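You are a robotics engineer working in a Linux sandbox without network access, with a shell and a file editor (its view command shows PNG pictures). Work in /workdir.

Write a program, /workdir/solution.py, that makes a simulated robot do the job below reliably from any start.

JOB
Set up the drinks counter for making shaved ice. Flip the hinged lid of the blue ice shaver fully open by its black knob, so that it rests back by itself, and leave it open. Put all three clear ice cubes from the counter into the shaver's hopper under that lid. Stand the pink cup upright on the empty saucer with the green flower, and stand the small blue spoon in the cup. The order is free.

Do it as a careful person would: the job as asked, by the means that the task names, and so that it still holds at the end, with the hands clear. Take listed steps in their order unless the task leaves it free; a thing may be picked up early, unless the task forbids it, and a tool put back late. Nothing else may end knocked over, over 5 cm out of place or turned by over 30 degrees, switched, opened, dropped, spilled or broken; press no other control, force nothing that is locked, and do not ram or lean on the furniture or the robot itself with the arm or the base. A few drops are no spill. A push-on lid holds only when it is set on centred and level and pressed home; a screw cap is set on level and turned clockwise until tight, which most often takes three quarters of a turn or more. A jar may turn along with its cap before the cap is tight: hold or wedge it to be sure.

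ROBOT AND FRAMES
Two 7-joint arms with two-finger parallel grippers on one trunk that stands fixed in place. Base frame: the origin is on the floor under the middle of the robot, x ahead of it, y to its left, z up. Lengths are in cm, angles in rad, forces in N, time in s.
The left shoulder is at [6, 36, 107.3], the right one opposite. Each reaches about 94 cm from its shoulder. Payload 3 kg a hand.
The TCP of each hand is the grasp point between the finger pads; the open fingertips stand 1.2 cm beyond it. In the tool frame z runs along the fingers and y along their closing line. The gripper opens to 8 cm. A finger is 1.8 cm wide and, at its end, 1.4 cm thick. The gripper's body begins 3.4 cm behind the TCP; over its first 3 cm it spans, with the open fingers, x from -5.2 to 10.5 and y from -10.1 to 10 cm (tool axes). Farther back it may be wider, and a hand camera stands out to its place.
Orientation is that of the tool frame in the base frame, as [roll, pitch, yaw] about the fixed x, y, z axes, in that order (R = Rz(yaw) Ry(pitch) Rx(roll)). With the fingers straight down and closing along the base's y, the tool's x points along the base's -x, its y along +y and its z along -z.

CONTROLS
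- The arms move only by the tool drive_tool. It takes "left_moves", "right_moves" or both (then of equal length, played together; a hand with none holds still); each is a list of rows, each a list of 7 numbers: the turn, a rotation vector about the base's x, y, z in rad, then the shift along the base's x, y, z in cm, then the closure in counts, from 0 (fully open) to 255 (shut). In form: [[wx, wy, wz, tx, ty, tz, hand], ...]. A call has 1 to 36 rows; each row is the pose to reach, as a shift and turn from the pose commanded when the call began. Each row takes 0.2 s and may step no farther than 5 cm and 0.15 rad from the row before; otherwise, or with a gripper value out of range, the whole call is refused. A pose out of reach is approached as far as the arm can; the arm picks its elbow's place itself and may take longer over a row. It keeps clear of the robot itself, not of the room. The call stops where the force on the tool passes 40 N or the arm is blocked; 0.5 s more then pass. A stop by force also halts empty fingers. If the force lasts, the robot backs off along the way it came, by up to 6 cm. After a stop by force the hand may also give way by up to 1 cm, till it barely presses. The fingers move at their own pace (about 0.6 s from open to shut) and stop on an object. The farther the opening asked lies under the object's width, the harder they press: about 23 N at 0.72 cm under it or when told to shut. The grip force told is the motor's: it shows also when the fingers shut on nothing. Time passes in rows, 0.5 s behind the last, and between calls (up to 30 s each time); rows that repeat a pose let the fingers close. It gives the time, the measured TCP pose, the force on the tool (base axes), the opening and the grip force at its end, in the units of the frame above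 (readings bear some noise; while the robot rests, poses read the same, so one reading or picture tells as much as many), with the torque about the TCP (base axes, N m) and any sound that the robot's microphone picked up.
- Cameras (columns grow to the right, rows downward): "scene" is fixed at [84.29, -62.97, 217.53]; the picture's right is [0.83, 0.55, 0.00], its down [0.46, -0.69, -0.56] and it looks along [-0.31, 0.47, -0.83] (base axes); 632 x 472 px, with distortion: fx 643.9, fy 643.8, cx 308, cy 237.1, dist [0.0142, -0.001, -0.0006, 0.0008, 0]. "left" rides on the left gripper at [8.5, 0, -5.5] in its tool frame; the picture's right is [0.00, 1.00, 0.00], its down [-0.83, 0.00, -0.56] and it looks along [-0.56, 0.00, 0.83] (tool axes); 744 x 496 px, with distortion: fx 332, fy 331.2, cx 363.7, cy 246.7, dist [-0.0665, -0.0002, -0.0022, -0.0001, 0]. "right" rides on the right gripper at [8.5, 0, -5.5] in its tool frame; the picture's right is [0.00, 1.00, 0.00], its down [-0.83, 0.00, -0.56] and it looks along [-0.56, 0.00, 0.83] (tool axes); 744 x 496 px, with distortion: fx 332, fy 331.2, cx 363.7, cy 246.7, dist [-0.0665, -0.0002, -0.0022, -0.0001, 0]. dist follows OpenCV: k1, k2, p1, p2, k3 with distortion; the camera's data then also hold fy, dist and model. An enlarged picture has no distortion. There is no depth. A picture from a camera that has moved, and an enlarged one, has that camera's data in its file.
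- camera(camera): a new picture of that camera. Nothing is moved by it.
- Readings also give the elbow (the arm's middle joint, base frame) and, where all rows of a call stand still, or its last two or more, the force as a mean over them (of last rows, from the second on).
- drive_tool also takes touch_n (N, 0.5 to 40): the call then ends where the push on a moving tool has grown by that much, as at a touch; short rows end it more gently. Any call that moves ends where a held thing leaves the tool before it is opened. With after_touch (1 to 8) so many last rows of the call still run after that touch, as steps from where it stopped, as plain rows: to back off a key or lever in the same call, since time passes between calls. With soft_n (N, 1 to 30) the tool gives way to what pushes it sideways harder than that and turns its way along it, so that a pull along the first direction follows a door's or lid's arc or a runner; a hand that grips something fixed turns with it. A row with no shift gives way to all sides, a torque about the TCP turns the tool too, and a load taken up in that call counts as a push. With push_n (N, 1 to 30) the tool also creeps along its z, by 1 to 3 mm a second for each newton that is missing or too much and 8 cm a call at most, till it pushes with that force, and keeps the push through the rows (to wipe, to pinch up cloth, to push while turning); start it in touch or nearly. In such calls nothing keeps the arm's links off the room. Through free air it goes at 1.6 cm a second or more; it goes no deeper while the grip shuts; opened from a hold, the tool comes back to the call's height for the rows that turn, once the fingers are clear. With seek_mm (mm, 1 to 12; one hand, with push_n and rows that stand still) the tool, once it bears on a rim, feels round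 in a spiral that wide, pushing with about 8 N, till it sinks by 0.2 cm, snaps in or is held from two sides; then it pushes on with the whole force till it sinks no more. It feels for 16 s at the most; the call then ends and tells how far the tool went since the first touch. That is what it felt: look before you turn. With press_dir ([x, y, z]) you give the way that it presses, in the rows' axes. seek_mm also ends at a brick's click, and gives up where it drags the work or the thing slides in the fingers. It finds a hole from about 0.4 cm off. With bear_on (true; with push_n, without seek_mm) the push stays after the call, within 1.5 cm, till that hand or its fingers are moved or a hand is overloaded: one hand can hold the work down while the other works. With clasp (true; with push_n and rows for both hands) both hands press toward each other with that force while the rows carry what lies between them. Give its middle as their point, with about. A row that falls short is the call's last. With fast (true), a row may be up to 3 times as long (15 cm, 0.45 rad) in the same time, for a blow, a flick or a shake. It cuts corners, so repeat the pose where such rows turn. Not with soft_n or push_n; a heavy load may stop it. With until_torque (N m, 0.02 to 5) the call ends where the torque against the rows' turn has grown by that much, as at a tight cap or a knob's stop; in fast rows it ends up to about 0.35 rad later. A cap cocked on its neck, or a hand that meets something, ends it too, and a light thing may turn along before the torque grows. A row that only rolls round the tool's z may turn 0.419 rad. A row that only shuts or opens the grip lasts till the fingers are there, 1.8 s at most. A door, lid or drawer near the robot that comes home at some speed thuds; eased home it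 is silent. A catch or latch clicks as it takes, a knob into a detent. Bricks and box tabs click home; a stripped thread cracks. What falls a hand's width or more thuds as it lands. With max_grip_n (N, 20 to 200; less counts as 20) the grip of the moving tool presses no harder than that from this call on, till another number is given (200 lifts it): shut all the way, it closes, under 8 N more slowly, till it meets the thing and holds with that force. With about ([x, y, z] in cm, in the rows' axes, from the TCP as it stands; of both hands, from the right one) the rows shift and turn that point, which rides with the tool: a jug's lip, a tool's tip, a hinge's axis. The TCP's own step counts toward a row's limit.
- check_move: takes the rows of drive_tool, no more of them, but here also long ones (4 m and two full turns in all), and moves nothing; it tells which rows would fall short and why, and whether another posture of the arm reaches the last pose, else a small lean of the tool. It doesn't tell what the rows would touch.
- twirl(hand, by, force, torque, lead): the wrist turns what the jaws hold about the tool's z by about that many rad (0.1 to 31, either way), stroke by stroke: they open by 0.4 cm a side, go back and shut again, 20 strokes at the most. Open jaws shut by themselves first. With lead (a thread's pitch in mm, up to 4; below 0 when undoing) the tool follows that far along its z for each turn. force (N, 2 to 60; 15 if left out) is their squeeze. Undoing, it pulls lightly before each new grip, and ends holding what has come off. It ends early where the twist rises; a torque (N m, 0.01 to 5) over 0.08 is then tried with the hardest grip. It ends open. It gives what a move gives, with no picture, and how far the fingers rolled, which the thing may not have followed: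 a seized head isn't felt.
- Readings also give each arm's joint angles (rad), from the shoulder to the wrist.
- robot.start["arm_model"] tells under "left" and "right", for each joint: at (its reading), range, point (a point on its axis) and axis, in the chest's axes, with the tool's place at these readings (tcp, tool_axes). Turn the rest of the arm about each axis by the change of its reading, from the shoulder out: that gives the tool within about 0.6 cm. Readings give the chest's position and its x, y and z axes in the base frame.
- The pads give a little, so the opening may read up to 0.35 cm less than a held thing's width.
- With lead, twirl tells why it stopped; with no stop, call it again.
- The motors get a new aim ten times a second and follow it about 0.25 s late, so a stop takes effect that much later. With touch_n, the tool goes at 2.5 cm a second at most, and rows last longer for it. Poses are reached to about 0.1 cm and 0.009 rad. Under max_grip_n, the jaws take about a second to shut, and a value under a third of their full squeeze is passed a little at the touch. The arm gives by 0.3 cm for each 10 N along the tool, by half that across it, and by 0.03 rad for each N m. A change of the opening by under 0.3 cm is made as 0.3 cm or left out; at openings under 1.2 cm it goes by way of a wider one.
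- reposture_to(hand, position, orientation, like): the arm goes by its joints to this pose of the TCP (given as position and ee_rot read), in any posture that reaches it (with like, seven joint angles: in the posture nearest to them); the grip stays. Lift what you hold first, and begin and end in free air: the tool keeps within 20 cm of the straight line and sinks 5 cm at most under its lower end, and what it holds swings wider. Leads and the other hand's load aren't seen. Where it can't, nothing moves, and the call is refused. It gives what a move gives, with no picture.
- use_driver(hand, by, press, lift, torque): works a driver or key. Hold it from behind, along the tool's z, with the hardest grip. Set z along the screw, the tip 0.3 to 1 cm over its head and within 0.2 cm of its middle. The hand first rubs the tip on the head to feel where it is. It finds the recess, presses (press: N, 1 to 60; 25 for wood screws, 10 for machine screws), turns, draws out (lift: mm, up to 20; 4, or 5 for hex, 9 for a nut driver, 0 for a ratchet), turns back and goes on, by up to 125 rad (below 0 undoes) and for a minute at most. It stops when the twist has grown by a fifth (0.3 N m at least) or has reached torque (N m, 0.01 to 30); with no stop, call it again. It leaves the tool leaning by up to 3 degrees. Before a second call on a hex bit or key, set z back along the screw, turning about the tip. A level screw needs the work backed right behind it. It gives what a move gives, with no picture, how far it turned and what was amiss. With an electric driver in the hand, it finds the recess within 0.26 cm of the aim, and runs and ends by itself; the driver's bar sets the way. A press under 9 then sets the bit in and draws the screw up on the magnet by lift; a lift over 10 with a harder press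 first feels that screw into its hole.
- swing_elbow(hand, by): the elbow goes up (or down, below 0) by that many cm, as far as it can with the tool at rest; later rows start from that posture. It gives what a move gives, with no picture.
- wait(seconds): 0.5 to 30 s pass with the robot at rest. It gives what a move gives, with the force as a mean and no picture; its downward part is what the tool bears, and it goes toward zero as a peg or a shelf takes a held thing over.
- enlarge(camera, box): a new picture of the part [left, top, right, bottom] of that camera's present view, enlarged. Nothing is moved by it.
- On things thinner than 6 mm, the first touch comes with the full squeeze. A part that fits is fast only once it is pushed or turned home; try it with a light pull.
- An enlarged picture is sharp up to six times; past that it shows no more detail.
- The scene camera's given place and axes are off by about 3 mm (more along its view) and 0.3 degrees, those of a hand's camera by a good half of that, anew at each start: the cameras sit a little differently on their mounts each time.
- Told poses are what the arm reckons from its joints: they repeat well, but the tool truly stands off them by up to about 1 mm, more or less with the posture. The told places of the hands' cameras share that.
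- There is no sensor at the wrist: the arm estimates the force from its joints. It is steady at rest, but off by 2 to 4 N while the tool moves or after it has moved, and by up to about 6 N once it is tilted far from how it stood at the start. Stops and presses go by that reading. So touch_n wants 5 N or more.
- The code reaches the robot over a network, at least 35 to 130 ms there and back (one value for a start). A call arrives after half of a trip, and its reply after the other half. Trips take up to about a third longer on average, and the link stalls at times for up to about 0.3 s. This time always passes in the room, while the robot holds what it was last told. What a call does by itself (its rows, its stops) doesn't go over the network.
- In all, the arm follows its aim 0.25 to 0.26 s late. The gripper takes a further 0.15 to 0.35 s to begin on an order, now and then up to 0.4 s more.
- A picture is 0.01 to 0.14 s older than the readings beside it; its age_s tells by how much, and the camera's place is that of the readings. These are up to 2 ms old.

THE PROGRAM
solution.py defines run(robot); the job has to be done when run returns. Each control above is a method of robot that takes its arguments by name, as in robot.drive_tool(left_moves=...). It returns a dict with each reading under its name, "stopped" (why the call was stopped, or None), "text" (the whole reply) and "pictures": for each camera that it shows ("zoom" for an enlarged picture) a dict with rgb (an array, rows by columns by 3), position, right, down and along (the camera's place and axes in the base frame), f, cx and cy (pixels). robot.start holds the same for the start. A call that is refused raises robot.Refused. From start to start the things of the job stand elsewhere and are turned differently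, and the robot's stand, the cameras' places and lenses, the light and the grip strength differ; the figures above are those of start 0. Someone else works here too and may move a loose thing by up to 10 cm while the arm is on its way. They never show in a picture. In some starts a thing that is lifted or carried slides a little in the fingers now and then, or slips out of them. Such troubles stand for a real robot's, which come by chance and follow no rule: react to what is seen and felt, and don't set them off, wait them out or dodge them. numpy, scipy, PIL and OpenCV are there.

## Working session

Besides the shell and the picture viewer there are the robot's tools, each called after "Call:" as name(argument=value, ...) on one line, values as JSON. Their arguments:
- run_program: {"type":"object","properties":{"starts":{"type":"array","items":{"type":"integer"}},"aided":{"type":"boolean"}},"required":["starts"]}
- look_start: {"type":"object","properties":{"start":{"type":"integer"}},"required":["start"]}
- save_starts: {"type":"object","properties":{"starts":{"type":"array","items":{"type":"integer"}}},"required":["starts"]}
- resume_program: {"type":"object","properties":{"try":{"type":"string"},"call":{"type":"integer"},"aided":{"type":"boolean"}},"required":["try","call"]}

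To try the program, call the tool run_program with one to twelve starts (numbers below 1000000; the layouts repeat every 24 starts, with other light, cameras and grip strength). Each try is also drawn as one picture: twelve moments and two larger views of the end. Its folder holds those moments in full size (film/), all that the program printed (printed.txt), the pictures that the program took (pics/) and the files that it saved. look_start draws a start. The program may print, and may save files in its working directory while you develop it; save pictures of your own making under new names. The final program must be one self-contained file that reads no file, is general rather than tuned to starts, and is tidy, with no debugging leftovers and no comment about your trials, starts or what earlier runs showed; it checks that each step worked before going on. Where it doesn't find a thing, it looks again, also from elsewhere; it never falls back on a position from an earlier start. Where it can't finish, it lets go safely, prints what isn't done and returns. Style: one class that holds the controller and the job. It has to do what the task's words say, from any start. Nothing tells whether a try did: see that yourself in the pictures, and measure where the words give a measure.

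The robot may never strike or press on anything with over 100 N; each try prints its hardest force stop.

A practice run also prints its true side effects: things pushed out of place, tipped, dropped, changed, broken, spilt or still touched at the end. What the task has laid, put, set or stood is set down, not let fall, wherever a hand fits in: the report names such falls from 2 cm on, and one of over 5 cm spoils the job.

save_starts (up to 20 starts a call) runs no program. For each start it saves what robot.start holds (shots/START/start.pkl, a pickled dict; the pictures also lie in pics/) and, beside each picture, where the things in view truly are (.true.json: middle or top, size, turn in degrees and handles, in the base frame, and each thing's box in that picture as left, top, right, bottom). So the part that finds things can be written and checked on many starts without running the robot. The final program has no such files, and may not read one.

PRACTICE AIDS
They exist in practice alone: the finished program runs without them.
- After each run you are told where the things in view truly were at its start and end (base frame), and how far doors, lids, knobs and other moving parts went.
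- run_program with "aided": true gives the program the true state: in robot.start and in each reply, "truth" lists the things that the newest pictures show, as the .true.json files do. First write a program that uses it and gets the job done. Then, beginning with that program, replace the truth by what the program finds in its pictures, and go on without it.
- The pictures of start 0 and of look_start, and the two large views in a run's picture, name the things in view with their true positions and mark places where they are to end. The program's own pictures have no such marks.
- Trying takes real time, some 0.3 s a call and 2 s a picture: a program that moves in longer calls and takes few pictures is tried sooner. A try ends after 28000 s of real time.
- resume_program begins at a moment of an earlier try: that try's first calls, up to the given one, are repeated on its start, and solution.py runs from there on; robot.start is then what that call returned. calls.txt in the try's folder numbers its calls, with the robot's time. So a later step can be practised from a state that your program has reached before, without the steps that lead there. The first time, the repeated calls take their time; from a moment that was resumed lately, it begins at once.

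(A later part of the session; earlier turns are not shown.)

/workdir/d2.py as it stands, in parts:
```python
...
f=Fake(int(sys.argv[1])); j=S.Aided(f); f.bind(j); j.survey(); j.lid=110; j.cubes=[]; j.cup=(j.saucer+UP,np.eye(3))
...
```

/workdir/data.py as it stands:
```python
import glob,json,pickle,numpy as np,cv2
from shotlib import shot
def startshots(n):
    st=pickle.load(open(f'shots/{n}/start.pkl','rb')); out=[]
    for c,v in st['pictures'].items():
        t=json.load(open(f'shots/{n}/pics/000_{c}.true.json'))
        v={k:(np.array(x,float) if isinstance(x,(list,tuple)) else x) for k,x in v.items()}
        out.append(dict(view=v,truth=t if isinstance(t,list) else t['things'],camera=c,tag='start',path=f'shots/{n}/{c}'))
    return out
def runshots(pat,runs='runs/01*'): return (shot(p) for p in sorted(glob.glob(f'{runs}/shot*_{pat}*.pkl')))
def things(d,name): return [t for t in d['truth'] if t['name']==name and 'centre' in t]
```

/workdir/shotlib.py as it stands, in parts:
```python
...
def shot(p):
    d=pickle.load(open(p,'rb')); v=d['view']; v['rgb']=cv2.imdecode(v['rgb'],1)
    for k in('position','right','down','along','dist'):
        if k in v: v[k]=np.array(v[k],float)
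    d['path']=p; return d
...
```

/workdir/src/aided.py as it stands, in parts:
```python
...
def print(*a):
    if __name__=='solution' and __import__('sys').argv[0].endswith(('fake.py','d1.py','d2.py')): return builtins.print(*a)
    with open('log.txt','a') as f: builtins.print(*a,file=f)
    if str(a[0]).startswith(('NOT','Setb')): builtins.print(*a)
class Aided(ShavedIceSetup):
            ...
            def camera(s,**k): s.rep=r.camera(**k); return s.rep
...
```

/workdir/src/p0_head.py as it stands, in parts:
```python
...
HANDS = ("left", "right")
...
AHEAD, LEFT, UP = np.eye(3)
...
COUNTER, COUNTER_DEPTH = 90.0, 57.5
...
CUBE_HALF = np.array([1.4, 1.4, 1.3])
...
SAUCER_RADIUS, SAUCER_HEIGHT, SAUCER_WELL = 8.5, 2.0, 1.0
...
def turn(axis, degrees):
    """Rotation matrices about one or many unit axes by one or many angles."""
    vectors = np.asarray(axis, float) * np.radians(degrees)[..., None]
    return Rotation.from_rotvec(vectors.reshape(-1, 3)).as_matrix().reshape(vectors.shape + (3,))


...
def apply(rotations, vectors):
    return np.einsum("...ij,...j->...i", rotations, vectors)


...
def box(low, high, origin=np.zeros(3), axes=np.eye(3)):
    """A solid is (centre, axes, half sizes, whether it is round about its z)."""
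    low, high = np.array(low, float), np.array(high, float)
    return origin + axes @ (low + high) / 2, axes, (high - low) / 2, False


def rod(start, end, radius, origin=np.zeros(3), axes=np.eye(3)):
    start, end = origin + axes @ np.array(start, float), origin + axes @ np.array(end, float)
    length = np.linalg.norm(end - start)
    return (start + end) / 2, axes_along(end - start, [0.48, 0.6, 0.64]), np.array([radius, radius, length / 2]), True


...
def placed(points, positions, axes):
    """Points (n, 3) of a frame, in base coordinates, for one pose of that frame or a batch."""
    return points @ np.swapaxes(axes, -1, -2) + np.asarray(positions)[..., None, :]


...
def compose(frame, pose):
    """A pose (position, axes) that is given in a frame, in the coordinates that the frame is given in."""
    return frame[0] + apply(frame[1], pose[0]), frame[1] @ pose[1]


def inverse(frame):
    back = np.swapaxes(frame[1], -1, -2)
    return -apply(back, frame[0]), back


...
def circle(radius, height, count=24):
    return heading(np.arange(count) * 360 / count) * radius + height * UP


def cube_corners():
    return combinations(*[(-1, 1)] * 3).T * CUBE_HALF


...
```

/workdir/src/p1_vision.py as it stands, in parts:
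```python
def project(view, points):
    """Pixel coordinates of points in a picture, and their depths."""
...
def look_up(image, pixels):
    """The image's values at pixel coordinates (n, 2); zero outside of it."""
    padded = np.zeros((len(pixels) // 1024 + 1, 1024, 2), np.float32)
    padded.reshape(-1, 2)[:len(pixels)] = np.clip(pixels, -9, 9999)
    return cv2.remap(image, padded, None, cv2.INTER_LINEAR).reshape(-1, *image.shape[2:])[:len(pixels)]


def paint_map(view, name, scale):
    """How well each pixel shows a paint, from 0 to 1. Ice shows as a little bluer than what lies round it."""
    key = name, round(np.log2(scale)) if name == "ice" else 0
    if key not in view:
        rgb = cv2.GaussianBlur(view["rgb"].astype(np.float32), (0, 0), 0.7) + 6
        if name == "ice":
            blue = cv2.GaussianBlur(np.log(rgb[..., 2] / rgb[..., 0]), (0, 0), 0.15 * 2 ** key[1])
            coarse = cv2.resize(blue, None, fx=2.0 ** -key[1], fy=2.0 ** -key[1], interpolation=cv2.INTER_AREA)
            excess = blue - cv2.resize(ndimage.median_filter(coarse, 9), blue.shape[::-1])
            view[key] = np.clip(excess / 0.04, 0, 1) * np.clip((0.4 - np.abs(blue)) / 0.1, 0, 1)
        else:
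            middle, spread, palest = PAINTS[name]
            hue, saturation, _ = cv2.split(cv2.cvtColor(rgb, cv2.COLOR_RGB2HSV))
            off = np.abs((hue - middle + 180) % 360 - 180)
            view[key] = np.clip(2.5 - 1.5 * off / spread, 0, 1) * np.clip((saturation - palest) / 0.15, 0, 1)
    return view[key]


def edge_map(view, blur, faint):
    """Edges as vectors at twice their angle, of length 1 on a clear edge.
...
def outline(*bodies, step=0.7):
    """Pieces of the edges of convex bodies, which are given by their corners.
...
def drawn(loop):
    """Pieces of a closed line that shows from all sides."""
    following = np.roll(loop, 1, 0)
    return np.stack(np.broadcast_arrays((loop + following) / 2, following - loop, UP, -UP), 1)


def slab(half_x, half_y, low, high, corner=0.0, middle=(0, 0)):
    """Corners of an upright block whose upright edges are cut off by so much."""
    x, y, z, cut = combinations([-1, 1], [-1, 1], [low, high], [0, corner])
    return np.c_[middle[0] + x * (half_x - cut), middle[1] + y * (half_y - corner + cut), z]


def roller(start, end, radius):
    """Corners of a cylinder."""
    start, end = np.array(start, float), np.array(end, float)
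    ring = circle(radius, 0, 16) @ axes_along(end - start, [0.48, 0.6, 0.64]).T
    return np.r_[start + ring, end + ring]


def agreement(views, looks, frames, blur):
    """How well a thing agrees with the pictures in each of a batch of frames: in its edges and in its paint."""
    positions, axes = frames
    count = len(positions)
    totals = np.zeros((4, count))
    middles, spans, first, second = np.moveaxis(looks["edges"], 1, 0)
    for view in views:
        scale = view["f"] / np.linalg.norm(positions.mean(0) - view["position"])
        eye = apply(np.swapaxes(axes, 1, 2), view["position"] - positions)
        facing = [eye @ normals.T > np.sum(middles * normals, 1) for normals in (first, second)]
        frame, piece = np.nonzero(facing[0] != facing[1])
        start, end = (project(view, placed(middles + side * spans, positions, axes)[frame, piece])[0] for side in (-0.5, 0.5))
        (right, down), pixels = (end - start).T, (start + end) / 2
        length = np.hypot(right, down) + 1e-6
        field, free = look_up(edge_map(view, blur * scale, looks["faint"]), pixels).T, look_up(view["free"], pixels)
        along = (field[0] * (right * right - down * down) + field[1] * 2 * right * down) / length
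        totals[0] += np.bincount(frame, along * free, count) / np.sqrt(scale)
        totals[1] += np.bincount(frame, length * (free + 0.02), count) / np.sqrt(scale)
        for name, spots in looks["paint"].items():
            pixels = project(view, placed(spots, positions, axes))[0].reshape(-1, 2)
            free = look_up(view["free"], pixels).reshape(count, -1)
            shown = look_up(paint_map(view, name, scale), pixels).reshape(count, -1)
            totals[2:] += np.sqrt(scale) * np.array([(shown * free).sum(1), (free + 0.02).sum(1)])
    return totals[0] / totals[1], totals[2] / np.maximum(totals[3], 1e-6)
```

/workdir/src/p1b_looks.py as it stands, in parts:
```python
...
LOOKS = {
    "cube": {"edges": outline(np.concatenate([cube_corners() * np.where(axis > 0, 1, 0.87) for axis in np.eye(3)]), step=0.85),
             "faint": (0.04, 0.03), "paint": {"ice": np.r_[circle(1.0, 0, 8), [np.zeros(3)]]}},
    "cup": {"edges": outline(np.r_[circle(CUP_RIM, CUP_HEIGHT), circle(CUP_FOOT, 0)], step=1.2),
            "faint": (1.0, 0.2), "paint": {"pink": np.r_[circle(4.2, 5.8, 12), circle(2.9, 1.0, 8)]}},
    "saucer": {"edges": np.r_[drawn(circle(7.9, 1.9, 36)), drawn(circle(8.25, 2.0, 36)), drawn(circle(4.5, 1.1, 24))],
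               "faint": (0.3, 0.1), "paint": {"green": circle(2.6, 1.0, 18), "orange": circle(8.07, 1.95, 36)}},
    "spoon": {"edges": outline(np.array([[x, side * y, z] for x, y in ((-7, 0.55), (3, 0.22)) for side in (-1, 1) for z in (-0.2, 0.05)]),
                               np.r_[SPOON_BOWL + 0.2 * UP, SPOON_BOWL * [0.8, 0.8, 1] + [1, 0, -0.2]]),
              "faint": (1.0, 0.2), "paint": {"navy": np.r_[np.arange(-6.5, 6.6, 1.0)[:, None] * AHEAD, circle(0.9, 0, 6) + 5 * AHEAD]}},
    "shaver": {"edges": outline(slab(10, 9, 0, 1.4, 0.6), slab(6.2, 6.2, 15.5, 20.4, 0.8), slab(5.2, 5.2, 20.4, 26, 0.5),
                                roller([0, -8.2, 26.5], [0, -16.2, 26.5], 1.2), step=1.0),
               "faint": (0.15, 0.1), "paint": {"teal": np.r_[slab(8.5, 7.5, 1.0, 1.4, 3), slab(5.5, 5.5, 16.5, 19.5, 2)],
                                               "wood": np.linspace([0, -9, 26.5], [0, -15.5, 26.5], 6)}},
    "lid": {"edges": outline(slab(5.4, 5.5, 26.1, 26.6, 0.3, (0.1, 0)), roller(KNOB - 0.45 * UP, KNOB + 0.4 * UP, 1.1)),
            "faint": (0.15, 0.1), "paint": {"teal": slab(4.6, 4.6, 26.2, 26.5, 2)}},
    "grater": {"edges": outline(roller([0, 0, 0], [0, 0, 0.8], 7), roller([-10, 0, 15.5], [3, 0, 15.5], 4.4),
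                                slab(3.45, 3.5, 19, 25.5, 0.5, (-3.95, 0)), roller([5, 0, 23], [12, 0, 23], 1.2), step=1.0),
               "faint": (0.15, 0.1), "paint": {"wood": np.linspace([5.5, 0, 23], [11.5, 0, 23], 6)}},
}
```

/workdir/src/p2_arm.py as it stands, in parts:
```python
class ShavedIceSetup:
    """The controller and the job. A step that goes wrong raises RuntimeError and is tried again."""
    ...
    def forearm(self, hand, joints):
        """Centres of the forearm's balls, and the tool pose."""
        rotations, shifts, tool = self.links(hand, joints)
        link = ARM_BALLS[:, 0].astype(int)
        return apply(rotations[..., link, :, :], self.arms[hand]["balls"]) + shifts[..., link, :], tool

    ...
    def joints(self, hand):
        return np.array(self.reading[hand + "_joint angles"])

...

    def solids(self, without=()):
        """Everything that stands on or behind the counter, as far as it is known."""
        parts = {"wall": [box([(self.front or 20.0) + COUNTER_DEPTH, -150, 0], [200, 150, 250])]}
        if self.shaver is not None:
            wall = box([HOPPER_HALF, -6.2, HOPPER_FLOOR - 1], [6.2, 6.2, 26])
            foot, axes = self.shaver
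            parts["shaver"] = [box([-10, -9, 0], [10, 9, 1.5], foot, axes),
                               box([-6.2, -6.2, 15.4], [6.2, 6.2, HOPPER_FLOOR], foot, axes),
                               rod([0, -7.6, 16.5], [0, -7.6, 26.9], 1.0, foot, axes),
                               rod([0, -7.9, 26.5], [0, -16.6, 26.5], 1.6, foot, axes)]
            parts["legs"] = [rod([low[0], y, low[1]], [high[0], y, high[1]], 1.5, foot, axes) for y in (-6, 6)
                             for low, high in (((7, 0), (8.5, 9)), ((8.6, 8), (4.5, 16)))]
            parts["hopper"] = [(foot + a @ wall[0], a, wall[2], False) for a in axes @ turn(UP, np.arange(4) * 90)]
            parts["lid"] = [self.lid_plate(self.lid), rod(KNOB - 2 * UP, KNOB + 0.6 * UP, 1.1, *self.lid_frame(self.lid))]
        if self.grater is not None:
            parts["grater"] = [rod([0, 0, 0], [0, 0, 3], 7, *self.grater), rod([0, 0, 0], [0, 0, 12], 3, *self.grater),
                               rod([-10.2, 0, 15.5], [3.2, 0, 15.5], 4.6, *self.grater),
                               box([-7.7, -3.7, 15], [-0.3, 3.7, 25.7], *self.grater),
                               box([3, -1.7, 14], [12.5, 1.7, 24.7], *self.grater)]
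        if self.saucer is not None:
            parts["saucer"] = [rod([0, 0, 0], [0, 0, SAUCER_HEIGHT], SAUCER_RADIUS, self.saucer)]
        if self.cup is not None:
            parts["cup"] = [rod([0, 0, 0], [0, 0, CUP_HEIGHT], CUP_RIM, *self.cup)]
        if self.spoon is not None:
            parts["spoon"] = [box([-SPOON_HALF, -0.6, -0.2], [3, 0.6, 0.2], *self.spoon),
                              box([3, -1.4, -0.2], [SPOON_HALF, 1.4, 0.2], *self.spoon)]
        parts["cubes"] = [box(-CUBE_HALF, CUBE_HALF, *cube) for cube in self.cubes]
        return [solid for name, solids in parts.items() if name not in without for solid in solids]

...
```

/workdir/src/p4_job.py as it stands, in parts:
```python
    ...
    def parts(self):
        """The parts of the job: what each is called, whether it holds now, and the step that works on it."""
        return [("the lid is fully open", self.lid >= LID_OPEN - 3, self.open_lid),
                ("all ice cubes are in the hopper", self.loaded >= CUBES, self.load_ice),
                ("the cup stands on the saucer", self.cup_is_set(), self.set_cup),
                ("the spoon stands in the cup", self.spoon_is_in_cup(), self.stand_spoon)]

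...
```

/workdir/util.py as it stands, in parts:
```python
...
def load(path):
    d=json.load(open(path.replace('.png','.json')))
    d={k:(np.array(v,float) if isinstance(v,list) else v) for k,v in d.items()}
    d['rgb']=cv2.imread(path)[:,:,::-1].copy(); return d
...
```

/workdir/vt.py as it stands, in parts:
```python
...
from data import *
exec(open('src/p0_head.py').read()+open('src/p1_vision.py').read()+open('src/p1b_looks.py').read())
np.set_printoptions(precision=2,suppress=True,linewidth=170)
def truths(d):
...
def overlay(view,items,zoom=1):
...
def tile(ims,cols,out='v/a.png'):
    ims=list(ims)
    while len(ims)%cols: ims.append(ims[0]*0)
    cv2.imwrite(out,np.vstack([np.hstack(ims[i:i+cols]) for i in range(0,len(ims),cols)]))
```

```bash
cd /workdir && python3 - <<'E'
s=open('src/p1_vision.py').read()
i=s.index('def agreement')
s=s[:i]+'''def depth_map(view, solids):
    """For each pixel, how far the sight is free before it meets the box round one of the solids."""
    height, width = view["rgb"].shape[:2]
    x, y = np.meshgrid(np.arange(2, width, 5) - view["cx"], np.arange(2, height, 5) - view["cy"])
    bend = view.get("dist", [0.0])[0] * (x * x + y * y) / view["f"] ** 2
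    sideways = (x[..., None] * view["right"] + y[..., None] * view["down"]) / view["f"]
    rays = view["along"] + sideways * (1 - bend + 3 * bend ** 2)[..., None]
    depth = np.full(x.shape, 999.0)
    for centre, axes, half, _ in solids:
        eye, pace = (view["position"] - centre) @ axes, 1 / (rays @ axes + 1e-9)
        enter = np.maximum.reduce(np.moveaxis(-eye * pace - half * np.abs(pace), -1, 0))
        leave = np.minimum.reduce(np.moveaxis(-eye * pace + half * np.abs(pace), -1, 0))
        depth = np.where((0 < enter) & (enter < leave), np.minimum(depth, enter), depth)
    return cv2.resize(depth.astype(np.float32), (width, height), interpolation=cv2.INTER_NEAREST)


def pixels_per_cm(view, positions):
    return view["f"] / np.linalg.norm(np.reshape(positions, (-1, 3)).mean(0) - view["position"])


def edge_match(views, looks, frames, blur):
    """For a batch of frames, how well the outline that a thing would have lies on edges in the pictures."""
    positions, axes = frames
    middles, spans, first, second = np.moveaxis(looks["edges"], 1, 0)
    matched, in_sight = np.zeros(len(positions)), np.full(len(positions), 1e-6)
    for view in views:
        scale = pixels_per_cm(view, positions)
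        eye = apply(np.swapaxes(axes, 1, 2), view["position"] - positions)
        facing = [eye @ normals.T > np.sum(middles * normals, 1) for normals in (first, second)]
        frame, piece = np.nonzero(facing[0] != facing[1])
        (start, depth), (end, _) = (project(view, placed(middles + side * spans, positions, axes)[frame, piece])
                                    for side in (-0.5, 0.5))
        (right, down), pixels = (end - start).T, (start + end) / 2
        length = np.hypot(right, down) + 1e-6
        free = (depth > 1) & (look_up(view["depth"], pixels) > np.maximum(depth - 1.2, 1))
        field = look_up(edge_map(view, blur * scale, looks["faint"]), pixels).T
        along = (field[0] * (right * right - down * down) + field[1] * 2 * right * down) / length
        matched += np.bincount(frame, along * free, len(positions)) / np.sqrt(scale)
        in_sight += np.bincount(frame, np.where(free, length, 0.04 * np.minimum(length, scale)), len(positions)) / np.sqrt(scale)
    return matched / in_sight


def paint_match(views, paints, frames):
    """For a batch of frames, the share of a thing's painted spots that show their paint in the pictures."""
    matched, in_sight = 0.0, 1e-6
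    for view, (name, spots) in itertools.product(views, paints.items()):
        scale = pixels_per_cm(view, frames[0])
        pixels, depth = project(view, placed(spots, *frames))
        pixels = pixels.reshape(-1, 2)
        free = (depth > 1) & (look_up(view["depth"], pixels).reshape(depth.shape) > np.maximum(depth - 1.2, 1))
        matched += np.sqrt(scale) * np.sum(look_up(paint_map(view, name, scale), pixels).reshape(depth.shape) * free, 1)
        in_sight += np.sqrt(scale) * np.sum(np.maximum(free, 0.04), 1)
    return matched / in_sight


'''
s=s.replace('''            excess = blue - cv2.resize(ndimage.median_filter(coarse, 9), blue.shape[::-1])
            view[key] = np.clip(excess / 0.04, 0, 1) * np.clip((0.4 - np.abs(blue)) / 0.1, 0, 1)''','''            around = cv2.resize(ndimage.median_filter(coarse, 9), blue.shape[::-1])
            view[key] = np.clip((blue - around) * np.sign(0.4 - around) / 0.04, 0, 1) * (np.abs(blue) < 0.5)''')
open('src/p1_vision.py','w').write(s)
E
cat > src/p3a_find.py <<'E'
    # ---------------------------------------------------------------- finding things in pictures

    def limbs(self, hand):
        """Solids that fit the arm closely, to tell what it hides from a camera."""
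        balls, tool = self.forearm(hand, self.joints(hand))
        elbow, wrist, half = balls[:2].mean(0), balls[10], self.width(hand) / 2
        fingers = [box([-1.1, side * middle - thick, low], [1.1, side * middle + thick, high], *tool) for side in (-1, 1)
                   for middle, thick, low, high in ((half + 1.0, 1.1, -1.2, 1.3), (half + 1.9, 1.6, -3.5, -1.0))]
        return fingers + [rod(self.arms[hand]["points"][0], elbow, 6.5), rod(elbow, wrist, 6.5),
                          box([-5, -5, -27], [5, 5, -12], *tool), box([-2.7, -10.3, -13], [2.7, 10.3, -3.3], *tool),
                          box([3, -3.2, -9.5], [11.5, 3.2, -4.5], *tool)]

    def as_view(self, picture):
        view = {key: np.array(value) if isinstance(value, (list, tuple)) else value for key, value in picture.items()}
        view["robot"] = depth_map(view, self.limbs("left") + self.limbs("right"))
        return view

    def mind_cover(self, views, *covers):
        """Marks in the pictures what the robot and the named things hide."""
        solids = self.solids(only=covers)
        for view in views:
            view["depth"] = np.minimum(view["robot"], depth_map(view, solids))

    def merit(self, views, name, frames, blur):
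        edges, paint = edge_match(views, LOOKS[name], frames, blur), paint_match(views, LOOKS[name]["paint"], frames)
        return (1 - LOOKS[name]["by_paint"]) * edges + LOOKS[name]["by_paint"] * paint

    def fit(self, views, name, frame, spread, blurs=(0.3, 0.15, 0.08), about=None):
        """Improves a thing's frame by a narrowing random search. Gives the frame and its merit.

        The spread gives the doubt in the shifts along, and the turns about, the axes of about.
        """
        about = about or (frame[0], np.eye(3))
        own = compose(inverse(about), frame)
        mean, spread = np.zeros(6), np.array(spread, float)
        for blur in np.repeat(blurs, 3):
            tries = mean + spread * self.random.normal(size=(90, 6))
            frames = compose(about, compose((tries[:, :3], turn(tries[:, 3:], 1.0)), own))
            merits = self.merit(views, name, frames, blur)
            best = tries[np.argsort(-merits)[:8]]
            mean = np.average(best, 0, 1 / np.arange(1, 9))
            spread = 0.4 * spread + 0.6 * np.minimum(1.3 * best.std(0), spread)
        return compose(about, compose((mean[:3], turn(mean[3:], 1.0)), own)), merits.max()

    def ground(self, points, name):
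        """The height at which a thing would stand at these places."""
        height = np.full(len(points), COUNTER)
        if self.shaver is not None and name in ("cube", "spoon"):
            height[np.all(np.abs((points - self.shaver[0]) @ self.shaver[1])[:, :2] < [10, 9], 1)] += 1.4
        if self.saucer is not None and name in ("cube", "spoon", "cup"):
            height[np.linalg.norm(points[:, :2] - self.saucer[:2], axis=1) < SAUCER_RADIUS - 2] += SAUCER_WELL
        return height + LOOKS[name]["height"]

    def search(self, views, name, near=None, reach=13.0, count=3):
        """Tries a thing all over the counter, or near a place. Gives the best frames with their merits."""
        looks = LOOKS[name]
        low, high = ((18, -45), (95, 55)) if near is None else (near[:2] - reach, near[:2] + reach)
        x, y = np.meshgrid(*[np.arange(a, b, looks["grid"]) for a, b in zip(low, high)])
        places = np.c_[x.ravel(), y.ravel(), np.zeros(x.size)]
        places[:, 2] = self.ground(places, name)
        paint, (anchor, *_) = next(iter(looks["paint"].items()))
        shown = paint_match(views, {paint: anchor[None] * UP}, (places, np.eye(3)))
        places = places[np.argsort(-shown)[:np.clip(np.sum(shown > 0.25), 1, 3000)]]
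        axes = np.tile(turn(UP, looks["yaws"]), (len(places), 1, 1))
        positions = np.repeat(places, len(looks["yaws"]), 0) - axes @ (anchor * [1, 1, 0])
        merits = np.concatenate([self.merit(views, name, (positions[part], axes[part]), 0.5 * looks["grid"])
                                 for part in np.array_split(np.arange(len(axes)), len(axes) // 4000 + 1)])
        spread = [looks["grid"] / 2] * 2 + [0, 0, 0, np.ptp(looks["yaws"][:2]) / 2]
        found = []
        while len(found) < count and merits.max() > -1:
            best = np.argmax(merits)
            found.append(self.fit(views, name, (positions[best], axes[best]), spread, looks["grid"] * np.array([0.4, 0.2, 0.1])))
            merits[np.linalg.norm(positions - positions[best], axis=1) < 2] = -1
        return sorted(found, key=lambda pair: -pair[1])

E
python3 - <<'E'
s=open('/workdir/src/p1b_looks.py').read()
s=s.replace('''"faint": (0.04, 0.03), "paint": {"ice": np.r_[circle(1.0, 0, 8), [np.zeros(3)]]}},''','''"faint": (0.04, 0.03), "paint": {"ice": np.r_[[np.zeros(3)], circle(1.0, 0, 8)]},
             "by_paint": 0.25, "height": CUBE_HALF[2], "grid": 0.4, "yaws": np.arange(0, 90, 15)},''')
s=s.replace('''{"pink": np.r_[circle(4.2, 5.8, 12), circle(2.9, 1.0, 8)]}},''','''{"pink": np.r_[[3 * UP], circle(4.2, 5.8, 12), circle(2.9, 1.0, 8)]},
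            "by_paint": 0.5, "height": 0.0, "grid": 1.0, "yaws": [0]},''')
s=s.replace('''circle(8.07, 1.95, 36)}},''','''circle(8.07, 1.95, 36)},
               "by_paint": 0.5, "height": 0.0, "grid": 0.6, "yaws": [0]},''')
s=s.replace('''np.r_[np.arange(-6.5, 6.6, 1.0)[:, None] * AHEAD, circle(0.9, 0, 6) + 5 * AHEAD]}},''','''np.r_[circle(0.8, 0, 6) + 5 * AHEAD, np.arange(-6.5, 6.6, 1.0)[:, None] * AHEAD]},
              "by_paint": 0.5, "height": 0.2, "grid": 0.6, "yaws": np.arange(0, 360, 5)},''')
s=s.replace('''np.r_[slab(8.5, 7.5, 1.0, 1.4, 3), slab''','''np.r_[[18 * UP], slab(8.5, 7.5, 1.0, 1.4, 3), slab''')
s=s.replace('''[0, -15.5, 26.5], 6)}},''','''[0, -15.5, 26.5], 6)},
               "by_paint": 0.3, "height": 0.0, "grid": 1.2, "yaws": np.arange(-40, 41, 8)},''')
s=s.replace('''slab(4.6, 4.6, 26.2, 26.5, 2)}},''','''slab(4.6, 4.6, 26.2, 26.5, 2)}, "by_paint": 0.3},''')
s=s.replace('''[11.5, 0, 23], 6)}},''','''[11.5, 0, 23], 6)},
               "by_paint": 0.2, "height": 0.0, "grid": 1.2, "yaws": np.arange(-40, 41, 8)},''')
open('/workdir/src/p1b_looks.py','w').write(s)
s=open('/workdir/src/p2_arm.py').read()
s=s.replace('def solids(self, without=()):','def solids(self, without=(), only=None):')
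s=s.replace('for name, solids in parts.items() if name not in without for solid in solids]','for name, solids in parts.items() if name not in without and (only is None or name in only)\n                for solid in solids]')
open('/workdir/src/p2_arm.py','w').write(s)
s=open('/workdir/vt.py').read()
s=s.replace("+open('src/p1b_looks.py').read())","+open('src/p1b_looks.py').read()+open('src/p2_arm.py').read()+'\\n'+open('src/p3a_find.py').read())")
s+='''
ST=pickle.load(open('shots/0/start.pkl','rb'))
class R0: start=ST
BOT=ShavedIceSetup(R0)
def reset():
    b=BOT; b.shaver=b.grater=b.saucer=b.cup=b.spoon=None; b.lid=0.0; b.cubes=[]; b.front=None; return b
def mkview(d):
    r={}
    for h in HANDS:
        r[h+'_joint angles']=d['joints'][h]; r[h+'_grip_width']=d['widths'][h]; r[h+'_position']=d['poses'][h][0]; r[h+'_ee_rot']=Rotation.from_matrix(d['poses'][h][1]).as_euler('xyz')
    BOT.reading=r; return BOT.as_view(d['view'])
def startviews(n):
    BOT.reading=pickle.load(open(f'shots/{n}/start.pkl','rb')); ds=startshots(n)
    return [BOT.as_view(d['view']) for d in ds],{k:v for d in ds for k,v in truths(d).items()}
def know(T):
    b=reset()
    if 'shaver' in T: b.shaver=T['shaver'][0]; b.grater=T['grater'][0]; b.lid=T['angle']
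    return b
def err(f,t,sym=360):
    y=np.degrees(np.arctan2(f[1][1,0],f[1][0,0])-np.arctan2(t[1][1,0],t[1][0,0])); return np.r_[(f[0]-t[0])[:2],(y+sym/2)%sym-sym/2]
'''
open('/workdir/vt.py','w').write(s)
E
cat > t1.py <<'E'
from vt import *
for run in sorted(glob.glob('runs/010_*')):
    ds=list(runshots('top_',run)); views=[mkview(d) for d in ds]; T={}
    for d in runshots('',run):
        for k,v in truths(d).items(): T.setdefault(k,v)
        if d['tag']=='shavertop': break
    b=reset(); out=run[-2:]; t=time.process_time()
    for name,cov in (('shaver',()),('grater',('shaver','lid')),('saucer',('shaver','lid','grater')),('cup',('shaver','lid','grater')),('spoon',('shaver','lid','hopper','grater','cup'))):
        b.mind_cover(views,*cov); F=b.search(views,name); f,m=F[0]
        setattr(b,name,f if name!='saucer' else f[0])
        other=max([mm for ff,mm in F if np.linalg.norm(ff[0]-f[0])>2],default=0)
        out+=' | %s %s %.2f/%.2f'%(name[:3],err(f,T[name][0])[:3 if name in('shaver','spoon','grater') else 2].round(1) if name in T else None,m,other)
    print(out,'%.1fs'%(time.process_time()-t))
E
python3 t1.py
```

```text
25 | sha [ 0.6  0.1 -0.9] 0.42/0.00 | gra [-24.5  -1.6  46.7] 0.15/0.14 | sau [0.5 0.1] 0.59/0.16 | cup [0.3 0. ] 0.85/0.00 | spo [ 0.5 -0.  -0.5] 0.68/0.34 4.7s
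27 | sha [ 0.3 -0.  -0.8] 0.39/0.30 | gra [-26.6   1.4  25.9] 0.17/0.17 | sau [ 0.  -0.1] 0.70/0.17 | cup [-0.1 -0.2] 0.84/0.00 | spo [-0.2 -0.1 -0.7] 0.73/0.00 4.2s
28 | sha [ 0.2 -0.3  0. ] 0.37/0.00 | gra [-0.2 -0.3  0.7] 0.36/0.25 | sau [-0.1 -0.2] 0.68/0.21 | cup [-0.  -0.1] 0.82/0.00 | spo [ 0.1  0.1 -1.4] 0.69/0.38 3.6s
29 | sha [ 0.3  0.1 -1. ] 0.46/0.00 | gra [-0.   0.2  0.5] 0.39/0.24 | sau [ 0.2 -0.5] 0.58/0.17 | cup [ 0.1 -0. ] 0.81/0.00 | spo [ 0.1  0.2 -2. ] 0.65/0.44 3.8s
32 | sha [ 0.5  0.  -1.1] 0.40/0.00 | gra [ 0.3  0.3 -0.3] 0.35/0.22 | sau [0.4 0.4] 0.60/0.18 | cup [0.2 0.2] 0.71/0.00 | spo [ 0.4  0.1 -0.2] 0.49/0.35 3.4s
38 | sha [ 0.2 -0.3 -1.1] 0.37/0.00 | gra [0.3 0.  0.5] 0.43/0.27 | sau [ 0.1 -0.1] 0.65/0.25 | cup [0.1 0.1] 0.82/0.00 | spo [ 0.3 -0.1  1.1] 0.67/0.36 3.7s
39 | sha [ 0.3 -0.1  0.2] 0.45/0.00 | gra [ 0.   0.2 -0.2] 0.37/0.28 | sau [0.1 0.3] 0.62/0.00 | cup [0.2 0.2] 0.85/0.00 | spo [ 0.2  0.2 -0.4] 0.71/0.46 4.9s
40 | sha [ 0.6  0.3 -1.7] 0.34/0.26 | gra [ 0.2  0.5 -2.4] 0.30/0.19 | sau [0.2 0.1] 0.68/0.26 | cup [0.1 0.1] 0.75/0.00 | spo [-0.   0.1  0.2] 0.75/0.37 3.3s
41 | sha [ 0.3 -0.2 -1.4] 0.39/0.00 | gra [0.2 0.  0.2] 0.44/0.25 | sau [ 0.3 -0.2] 0.72/0.20 | cup [ 0.2 -0. ] 0.79/0.00 | spo [ 0.3 -0.1  0. ] 0.76/0.42 3.2s
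44 | sha [-0.1  0.2 -0. ] 0.48/0.00 | gra [ 0.2  0.1 -1.6] 0.39/0.25 | sau [0.1 0. ] 0.62/0.00 | cup [-0.3  0.1] 0.75/0.00 | spo [-0.3  0.3 -0.7] 0.76/0.51 3.2s
45 | sha [ 0.8  0.  -1.3] 0.45/0.00 | gra [-19.   21.8  19. ] 0.28/0.25 | sau [0.3 0.2] 0.67/0.00 | cup [0.1 0.2] 0.79/0.00 | spo [0.2 0.3 0.4] 0.66/0.43 4.6s
46 | sha [0.3 0.1 0.8] 0.50/0.42 | gra [-22.4  21.9   1.5] 0.26/0.25 | sau [0.1 0.4] 0.59/0.00 | cup [0.1 0.2] 0.78/0.00 | spo [ 0.2  0.3 -0.1] 0.78/0.45 4.9s
```

```bash
cd /workdir && cat > cal.py <<'E'
from vt import *
import sys
def gather(pats,name,covers,cond=lambda d,T:True,every=1):
    out=[]
    for pat in pats:
        for i,d in enumerate(runshots(pat)):
            T=truths(d)
            if i%every==0 and name in T and cond(d,T):
                v=mkview(d); b=know(T); b.mind_cover([v],*covers); del v['robot']; out.append((v,T[name]))
    return out
def tune(label,data,make,params,faint,blur=0.08,steps=(0.3,0.15,0.06)):
    def score(p):
        L={'edges':make(*p),'faint':faint}
        return np.mean([edge_match([v],L,(f[0][None],f[1][None]),blur)[0] for v,fs in data for f in fs])
    p=np.array(params,float); s0=best=score(p)
    for st in steps:
        for _ in range(3):
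            ch=False
            for i in range(len(p)):
                for sg in(1,-1):
                    q=p.copy(); q[i]+=sg*st
                    try: s=score(q)
                    except Exception: continue
                    if s>best+1e-4: best,p,ch=s,q,True; break
            if not ch: break
    print(label,np.round(params,2),'->',p,'%.3f->%.3f'%(s0,best),flush=True); return p
E
cat > c1.py <<'E'
from cal import *
D=gather(['shaver_','knobclose','overhopper','shavertop','shaverfar'],'shaver',[],every=2)
print(len(D)); F=(0.15,0.1)
tune('base',D,lambda a,b,c,d,e:outline(slab(a,b,c,d,abs(e)),step=1.5),[10,9,0,1.4,0.6],F)
tune('head',D,lambda a,b,c,d,e:outline(slab(a,b,c,d,abs(e)),step=1.5),[6.2,6.2,15.5,20.4,0.8],F)
tune('hopper',D,lambda a,c,d,e:outline(slab(a,a,c,d,abs(e)),step=1.5),[5.2,20.4,26,0.5],F)
tune('rim',D,lambda a,d:drawn(np.concatenate([np.linspace([a,-a,d],[a,a,d],8,endpoint=False)@turn(UP,k*90.).T for k in range(4)])),[5.2,26],F)
tune('disc',D,lambda r,z:drawn(circle(r,z)),[4.3,20.5],F)
tune('handle',D,lambda x,a,b,z,r:outline(roller([x,a,z],[x,b,z],r),step=1.5),[0,-8.2,-16.2,26.5,1.2],F)
E
cat > c2.py <<'E'
from cal import *
F=(0.15,0.1)
D=gather(['shaver_','knobclose','overhopper','shavertop','shaverfar'],'lid',[],every=2)
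tune('plate',D,lambda a,b,c,d,e,m:outline(slab(a,b,c,d,abs(e),(m,0)),step=1.5),[5.4,5.5,26.1,26.6,0.3,0.1],F)
D=[x for x in D if x[1][0][1][2,2]>0.9]
tune('knob',D,lambda x,a,b,r:outline(roller([x,0,a],[x,0,b],r)),[-3,28.1,28.95,1.1],F)
D=gather(['cupclose','top_'],'cup',['shaver','lid'])
tune('cup',D,lambda a,b,c,d,e:outline(np.r_[circle(a,b),circle(c,0),circle(d,e)],step=1.2),[4.9,6.6,3.25,4.1,3.3],(1,0.2))
D=gather(['spoonclose'],'spoon',['shaver','lid'])
tune('shandle',D,lambda a,b,c,d,e,f:outline(np.array([[x,side*y,z] for x,y in((a,b),(3,d)) for side in(-1,1) for z in(e,f)])),[-7,.55,3,.22,-.2,.05],(1,.2),0.05,(0.1,0.05))
tune('bowl',D,lambda a,b,c,d:outline(np.r_[circle(1,0,16)*[a,b,0]+[c,0,d],circle(.5,0,16)*[a,b,0]+[c,0,-0.2]]),[2,1.4,5,.2],(1,.2),0.05,(0.1,0.05))
D=gather(['cupheld','spoonheld_','cupdone','top_'],'saucer',['shaver','lid','grater'],every=2)
for r,z in((7.9,1.9),(8.25,2),(4.5,1.1),(8.45,1.9)): tune('ring',D,lambda r,z:drawn(circle(r,z,36)),[r,z],(0.3,0.1),0.05,(0.1,0.05))
D=gather(['cubeclose','cubezoom'],'cube',['shaver','lid','grater'],every=2)
D=[(v,[f for f in fs if f[0][2]<92]) for v,fs in D]
tune('cube',D,lambda a,b,c:outline(np.concatenate([cube_corners()*[a,a,b]*np.where(ax>0,1,c) for ax in np.eye(3)]),step=.85),[1,1,.87],(0.04,0.03),0.06,(0.04,0.02))
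D=gather(['shaver_','top_'],'grater',['shaver','lid'],every=2)
tune('gbase',D,lambda r,a,b:outline(roller([0,0,a],[0,0,b],r),step=1.5),[7,0,.8],F,0.12)
tune('gdrum',D,lambda r,a,b,z:outline(roller([a,0,z],[b,0,z],r),step=1.5),[4.4,-10,3,15.5],F,0.12)
tune('ghop',D,lambda a,b,c,d,m:outline(slab(a,b,c,d,.5,(m,0)),step=1.5),[3.45,3.5,19,25.5,-3.95],F,0.12)
tune('ghandle',D,lambda r,a,b,z:outline(roller([a,0,z],[b,0,z],r),step=1.5),[1.2,5,12,23],F,0.12)
E
export OMP_NUM_THREADS=1; (python3 c1.py > c1.out 2>&1 &  python3 c2.py > c2.out 2>&1; wait); cat c1.out c2.out
```

```text
60
base [10.   9.   0.   1.4  0.6] -> [ 9.7   8.85 -0.9   1.1   0.3 ] 0.133->0.197
head [ 6.2  6.2 15.5 20.4  0.8] -> [ 5.75  5.75 16.16 19.74 -0.1 ] 0.017->0.213
hopper [ 5.2 20.4 26.   0.5] -> [ 5.5  20.1  25.91  0.56] 0.177->0.264
rim [ 5.2 26. ] -> [ 5.35 26.  ] 0.173->0.209
disc [ 4.3 20.5] -> [ 4.66 20.41] 0.047->0.158
handle [  0.   -8.2 -16.2  26.5   1.2] -> [  0.    -8.5  -15.96  26.5    1.2 ] 0.273->0.310
plate [ 5.4  5.5 26.1 26.6  0.3  0.1] -> [ 5.4   5.44 26.34 26.54  0.15  0.1 ] 0.329->0.388
knob [-3.   28.1  28.95  1.1 ] -> [-2.91 28.13 28.8   1.04] 0.276->0.333
cup [4.9  6.6  3.25 4.1  3.3 ] -> [4.96 6.48 3.25 3.8  3.3 ] 0.432->0.447
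shandle [-7.    0.55  3.    0.22 -0.2   0.05] -> [-6.85  0.45  3.    0.22 -0.1  -0.05] 0.314->0.337
bowl [2.  1.4 5.  0.2] -> [2.   1.4  5.25 0.1 ] 0.235->0.324
ring [7.9 1.9] -> [8.1  2.25] 0.217->0.354
ring [8.25 2.  ] -> [8.35 1.9 ] 0.349->0.392
ring [4.5 1.1] -> [4.7 1. ] 0.128->0.210
ring [8.45 1.9 ] -> [8.35 1.9 ] 0.366->0.392
cube [1.   1.   0.87] -> [0.94 1.02 0.87] 0.178->0.191
gbase [7.  0.  0.8] -> [ 6.94 -0.96  1.52] 0.151->0.197
gdrum [  4.4 -10.    3.   15.5] -> [ 4.25 -9.79  3.   15.5 ] 0.125->0.147
ghop [ 3.45  3.5  19.   25.5  -3.95] -> [ 3.36  3.44 18.85 25.5  -3.95] 0.303->0.318
ghandle [ 1.2  5.  12.  23. ] -> [ 1.2   5.75 11.7  23.  ] 0.221->0.302
```

```bash
cd /workdir && python3 - <<'E'
from vt import *
ims=[]
for pat in ('runs/010_start25/shot*_overhopper*','runs/010_start46/shot*_hopper*','runs/010_start39/shot*_shaverfar*','runs/010_start38/shot*_shaverfar*'):
    p=sorted(glob.glob(pat))[-1]
    d=shot(p); T=truths(d)
    ims.append(cv2.resize(overlay(d['view'],[(k,f,(0,255,255) if k!='lid' else (0,0,255)) for k in ('shaver','lid') for f in T.get(k,[])]),(744,496),interpolation=cv2.INTER_AREA))
tile(ims,2)
E
```

```text
(no output)
```

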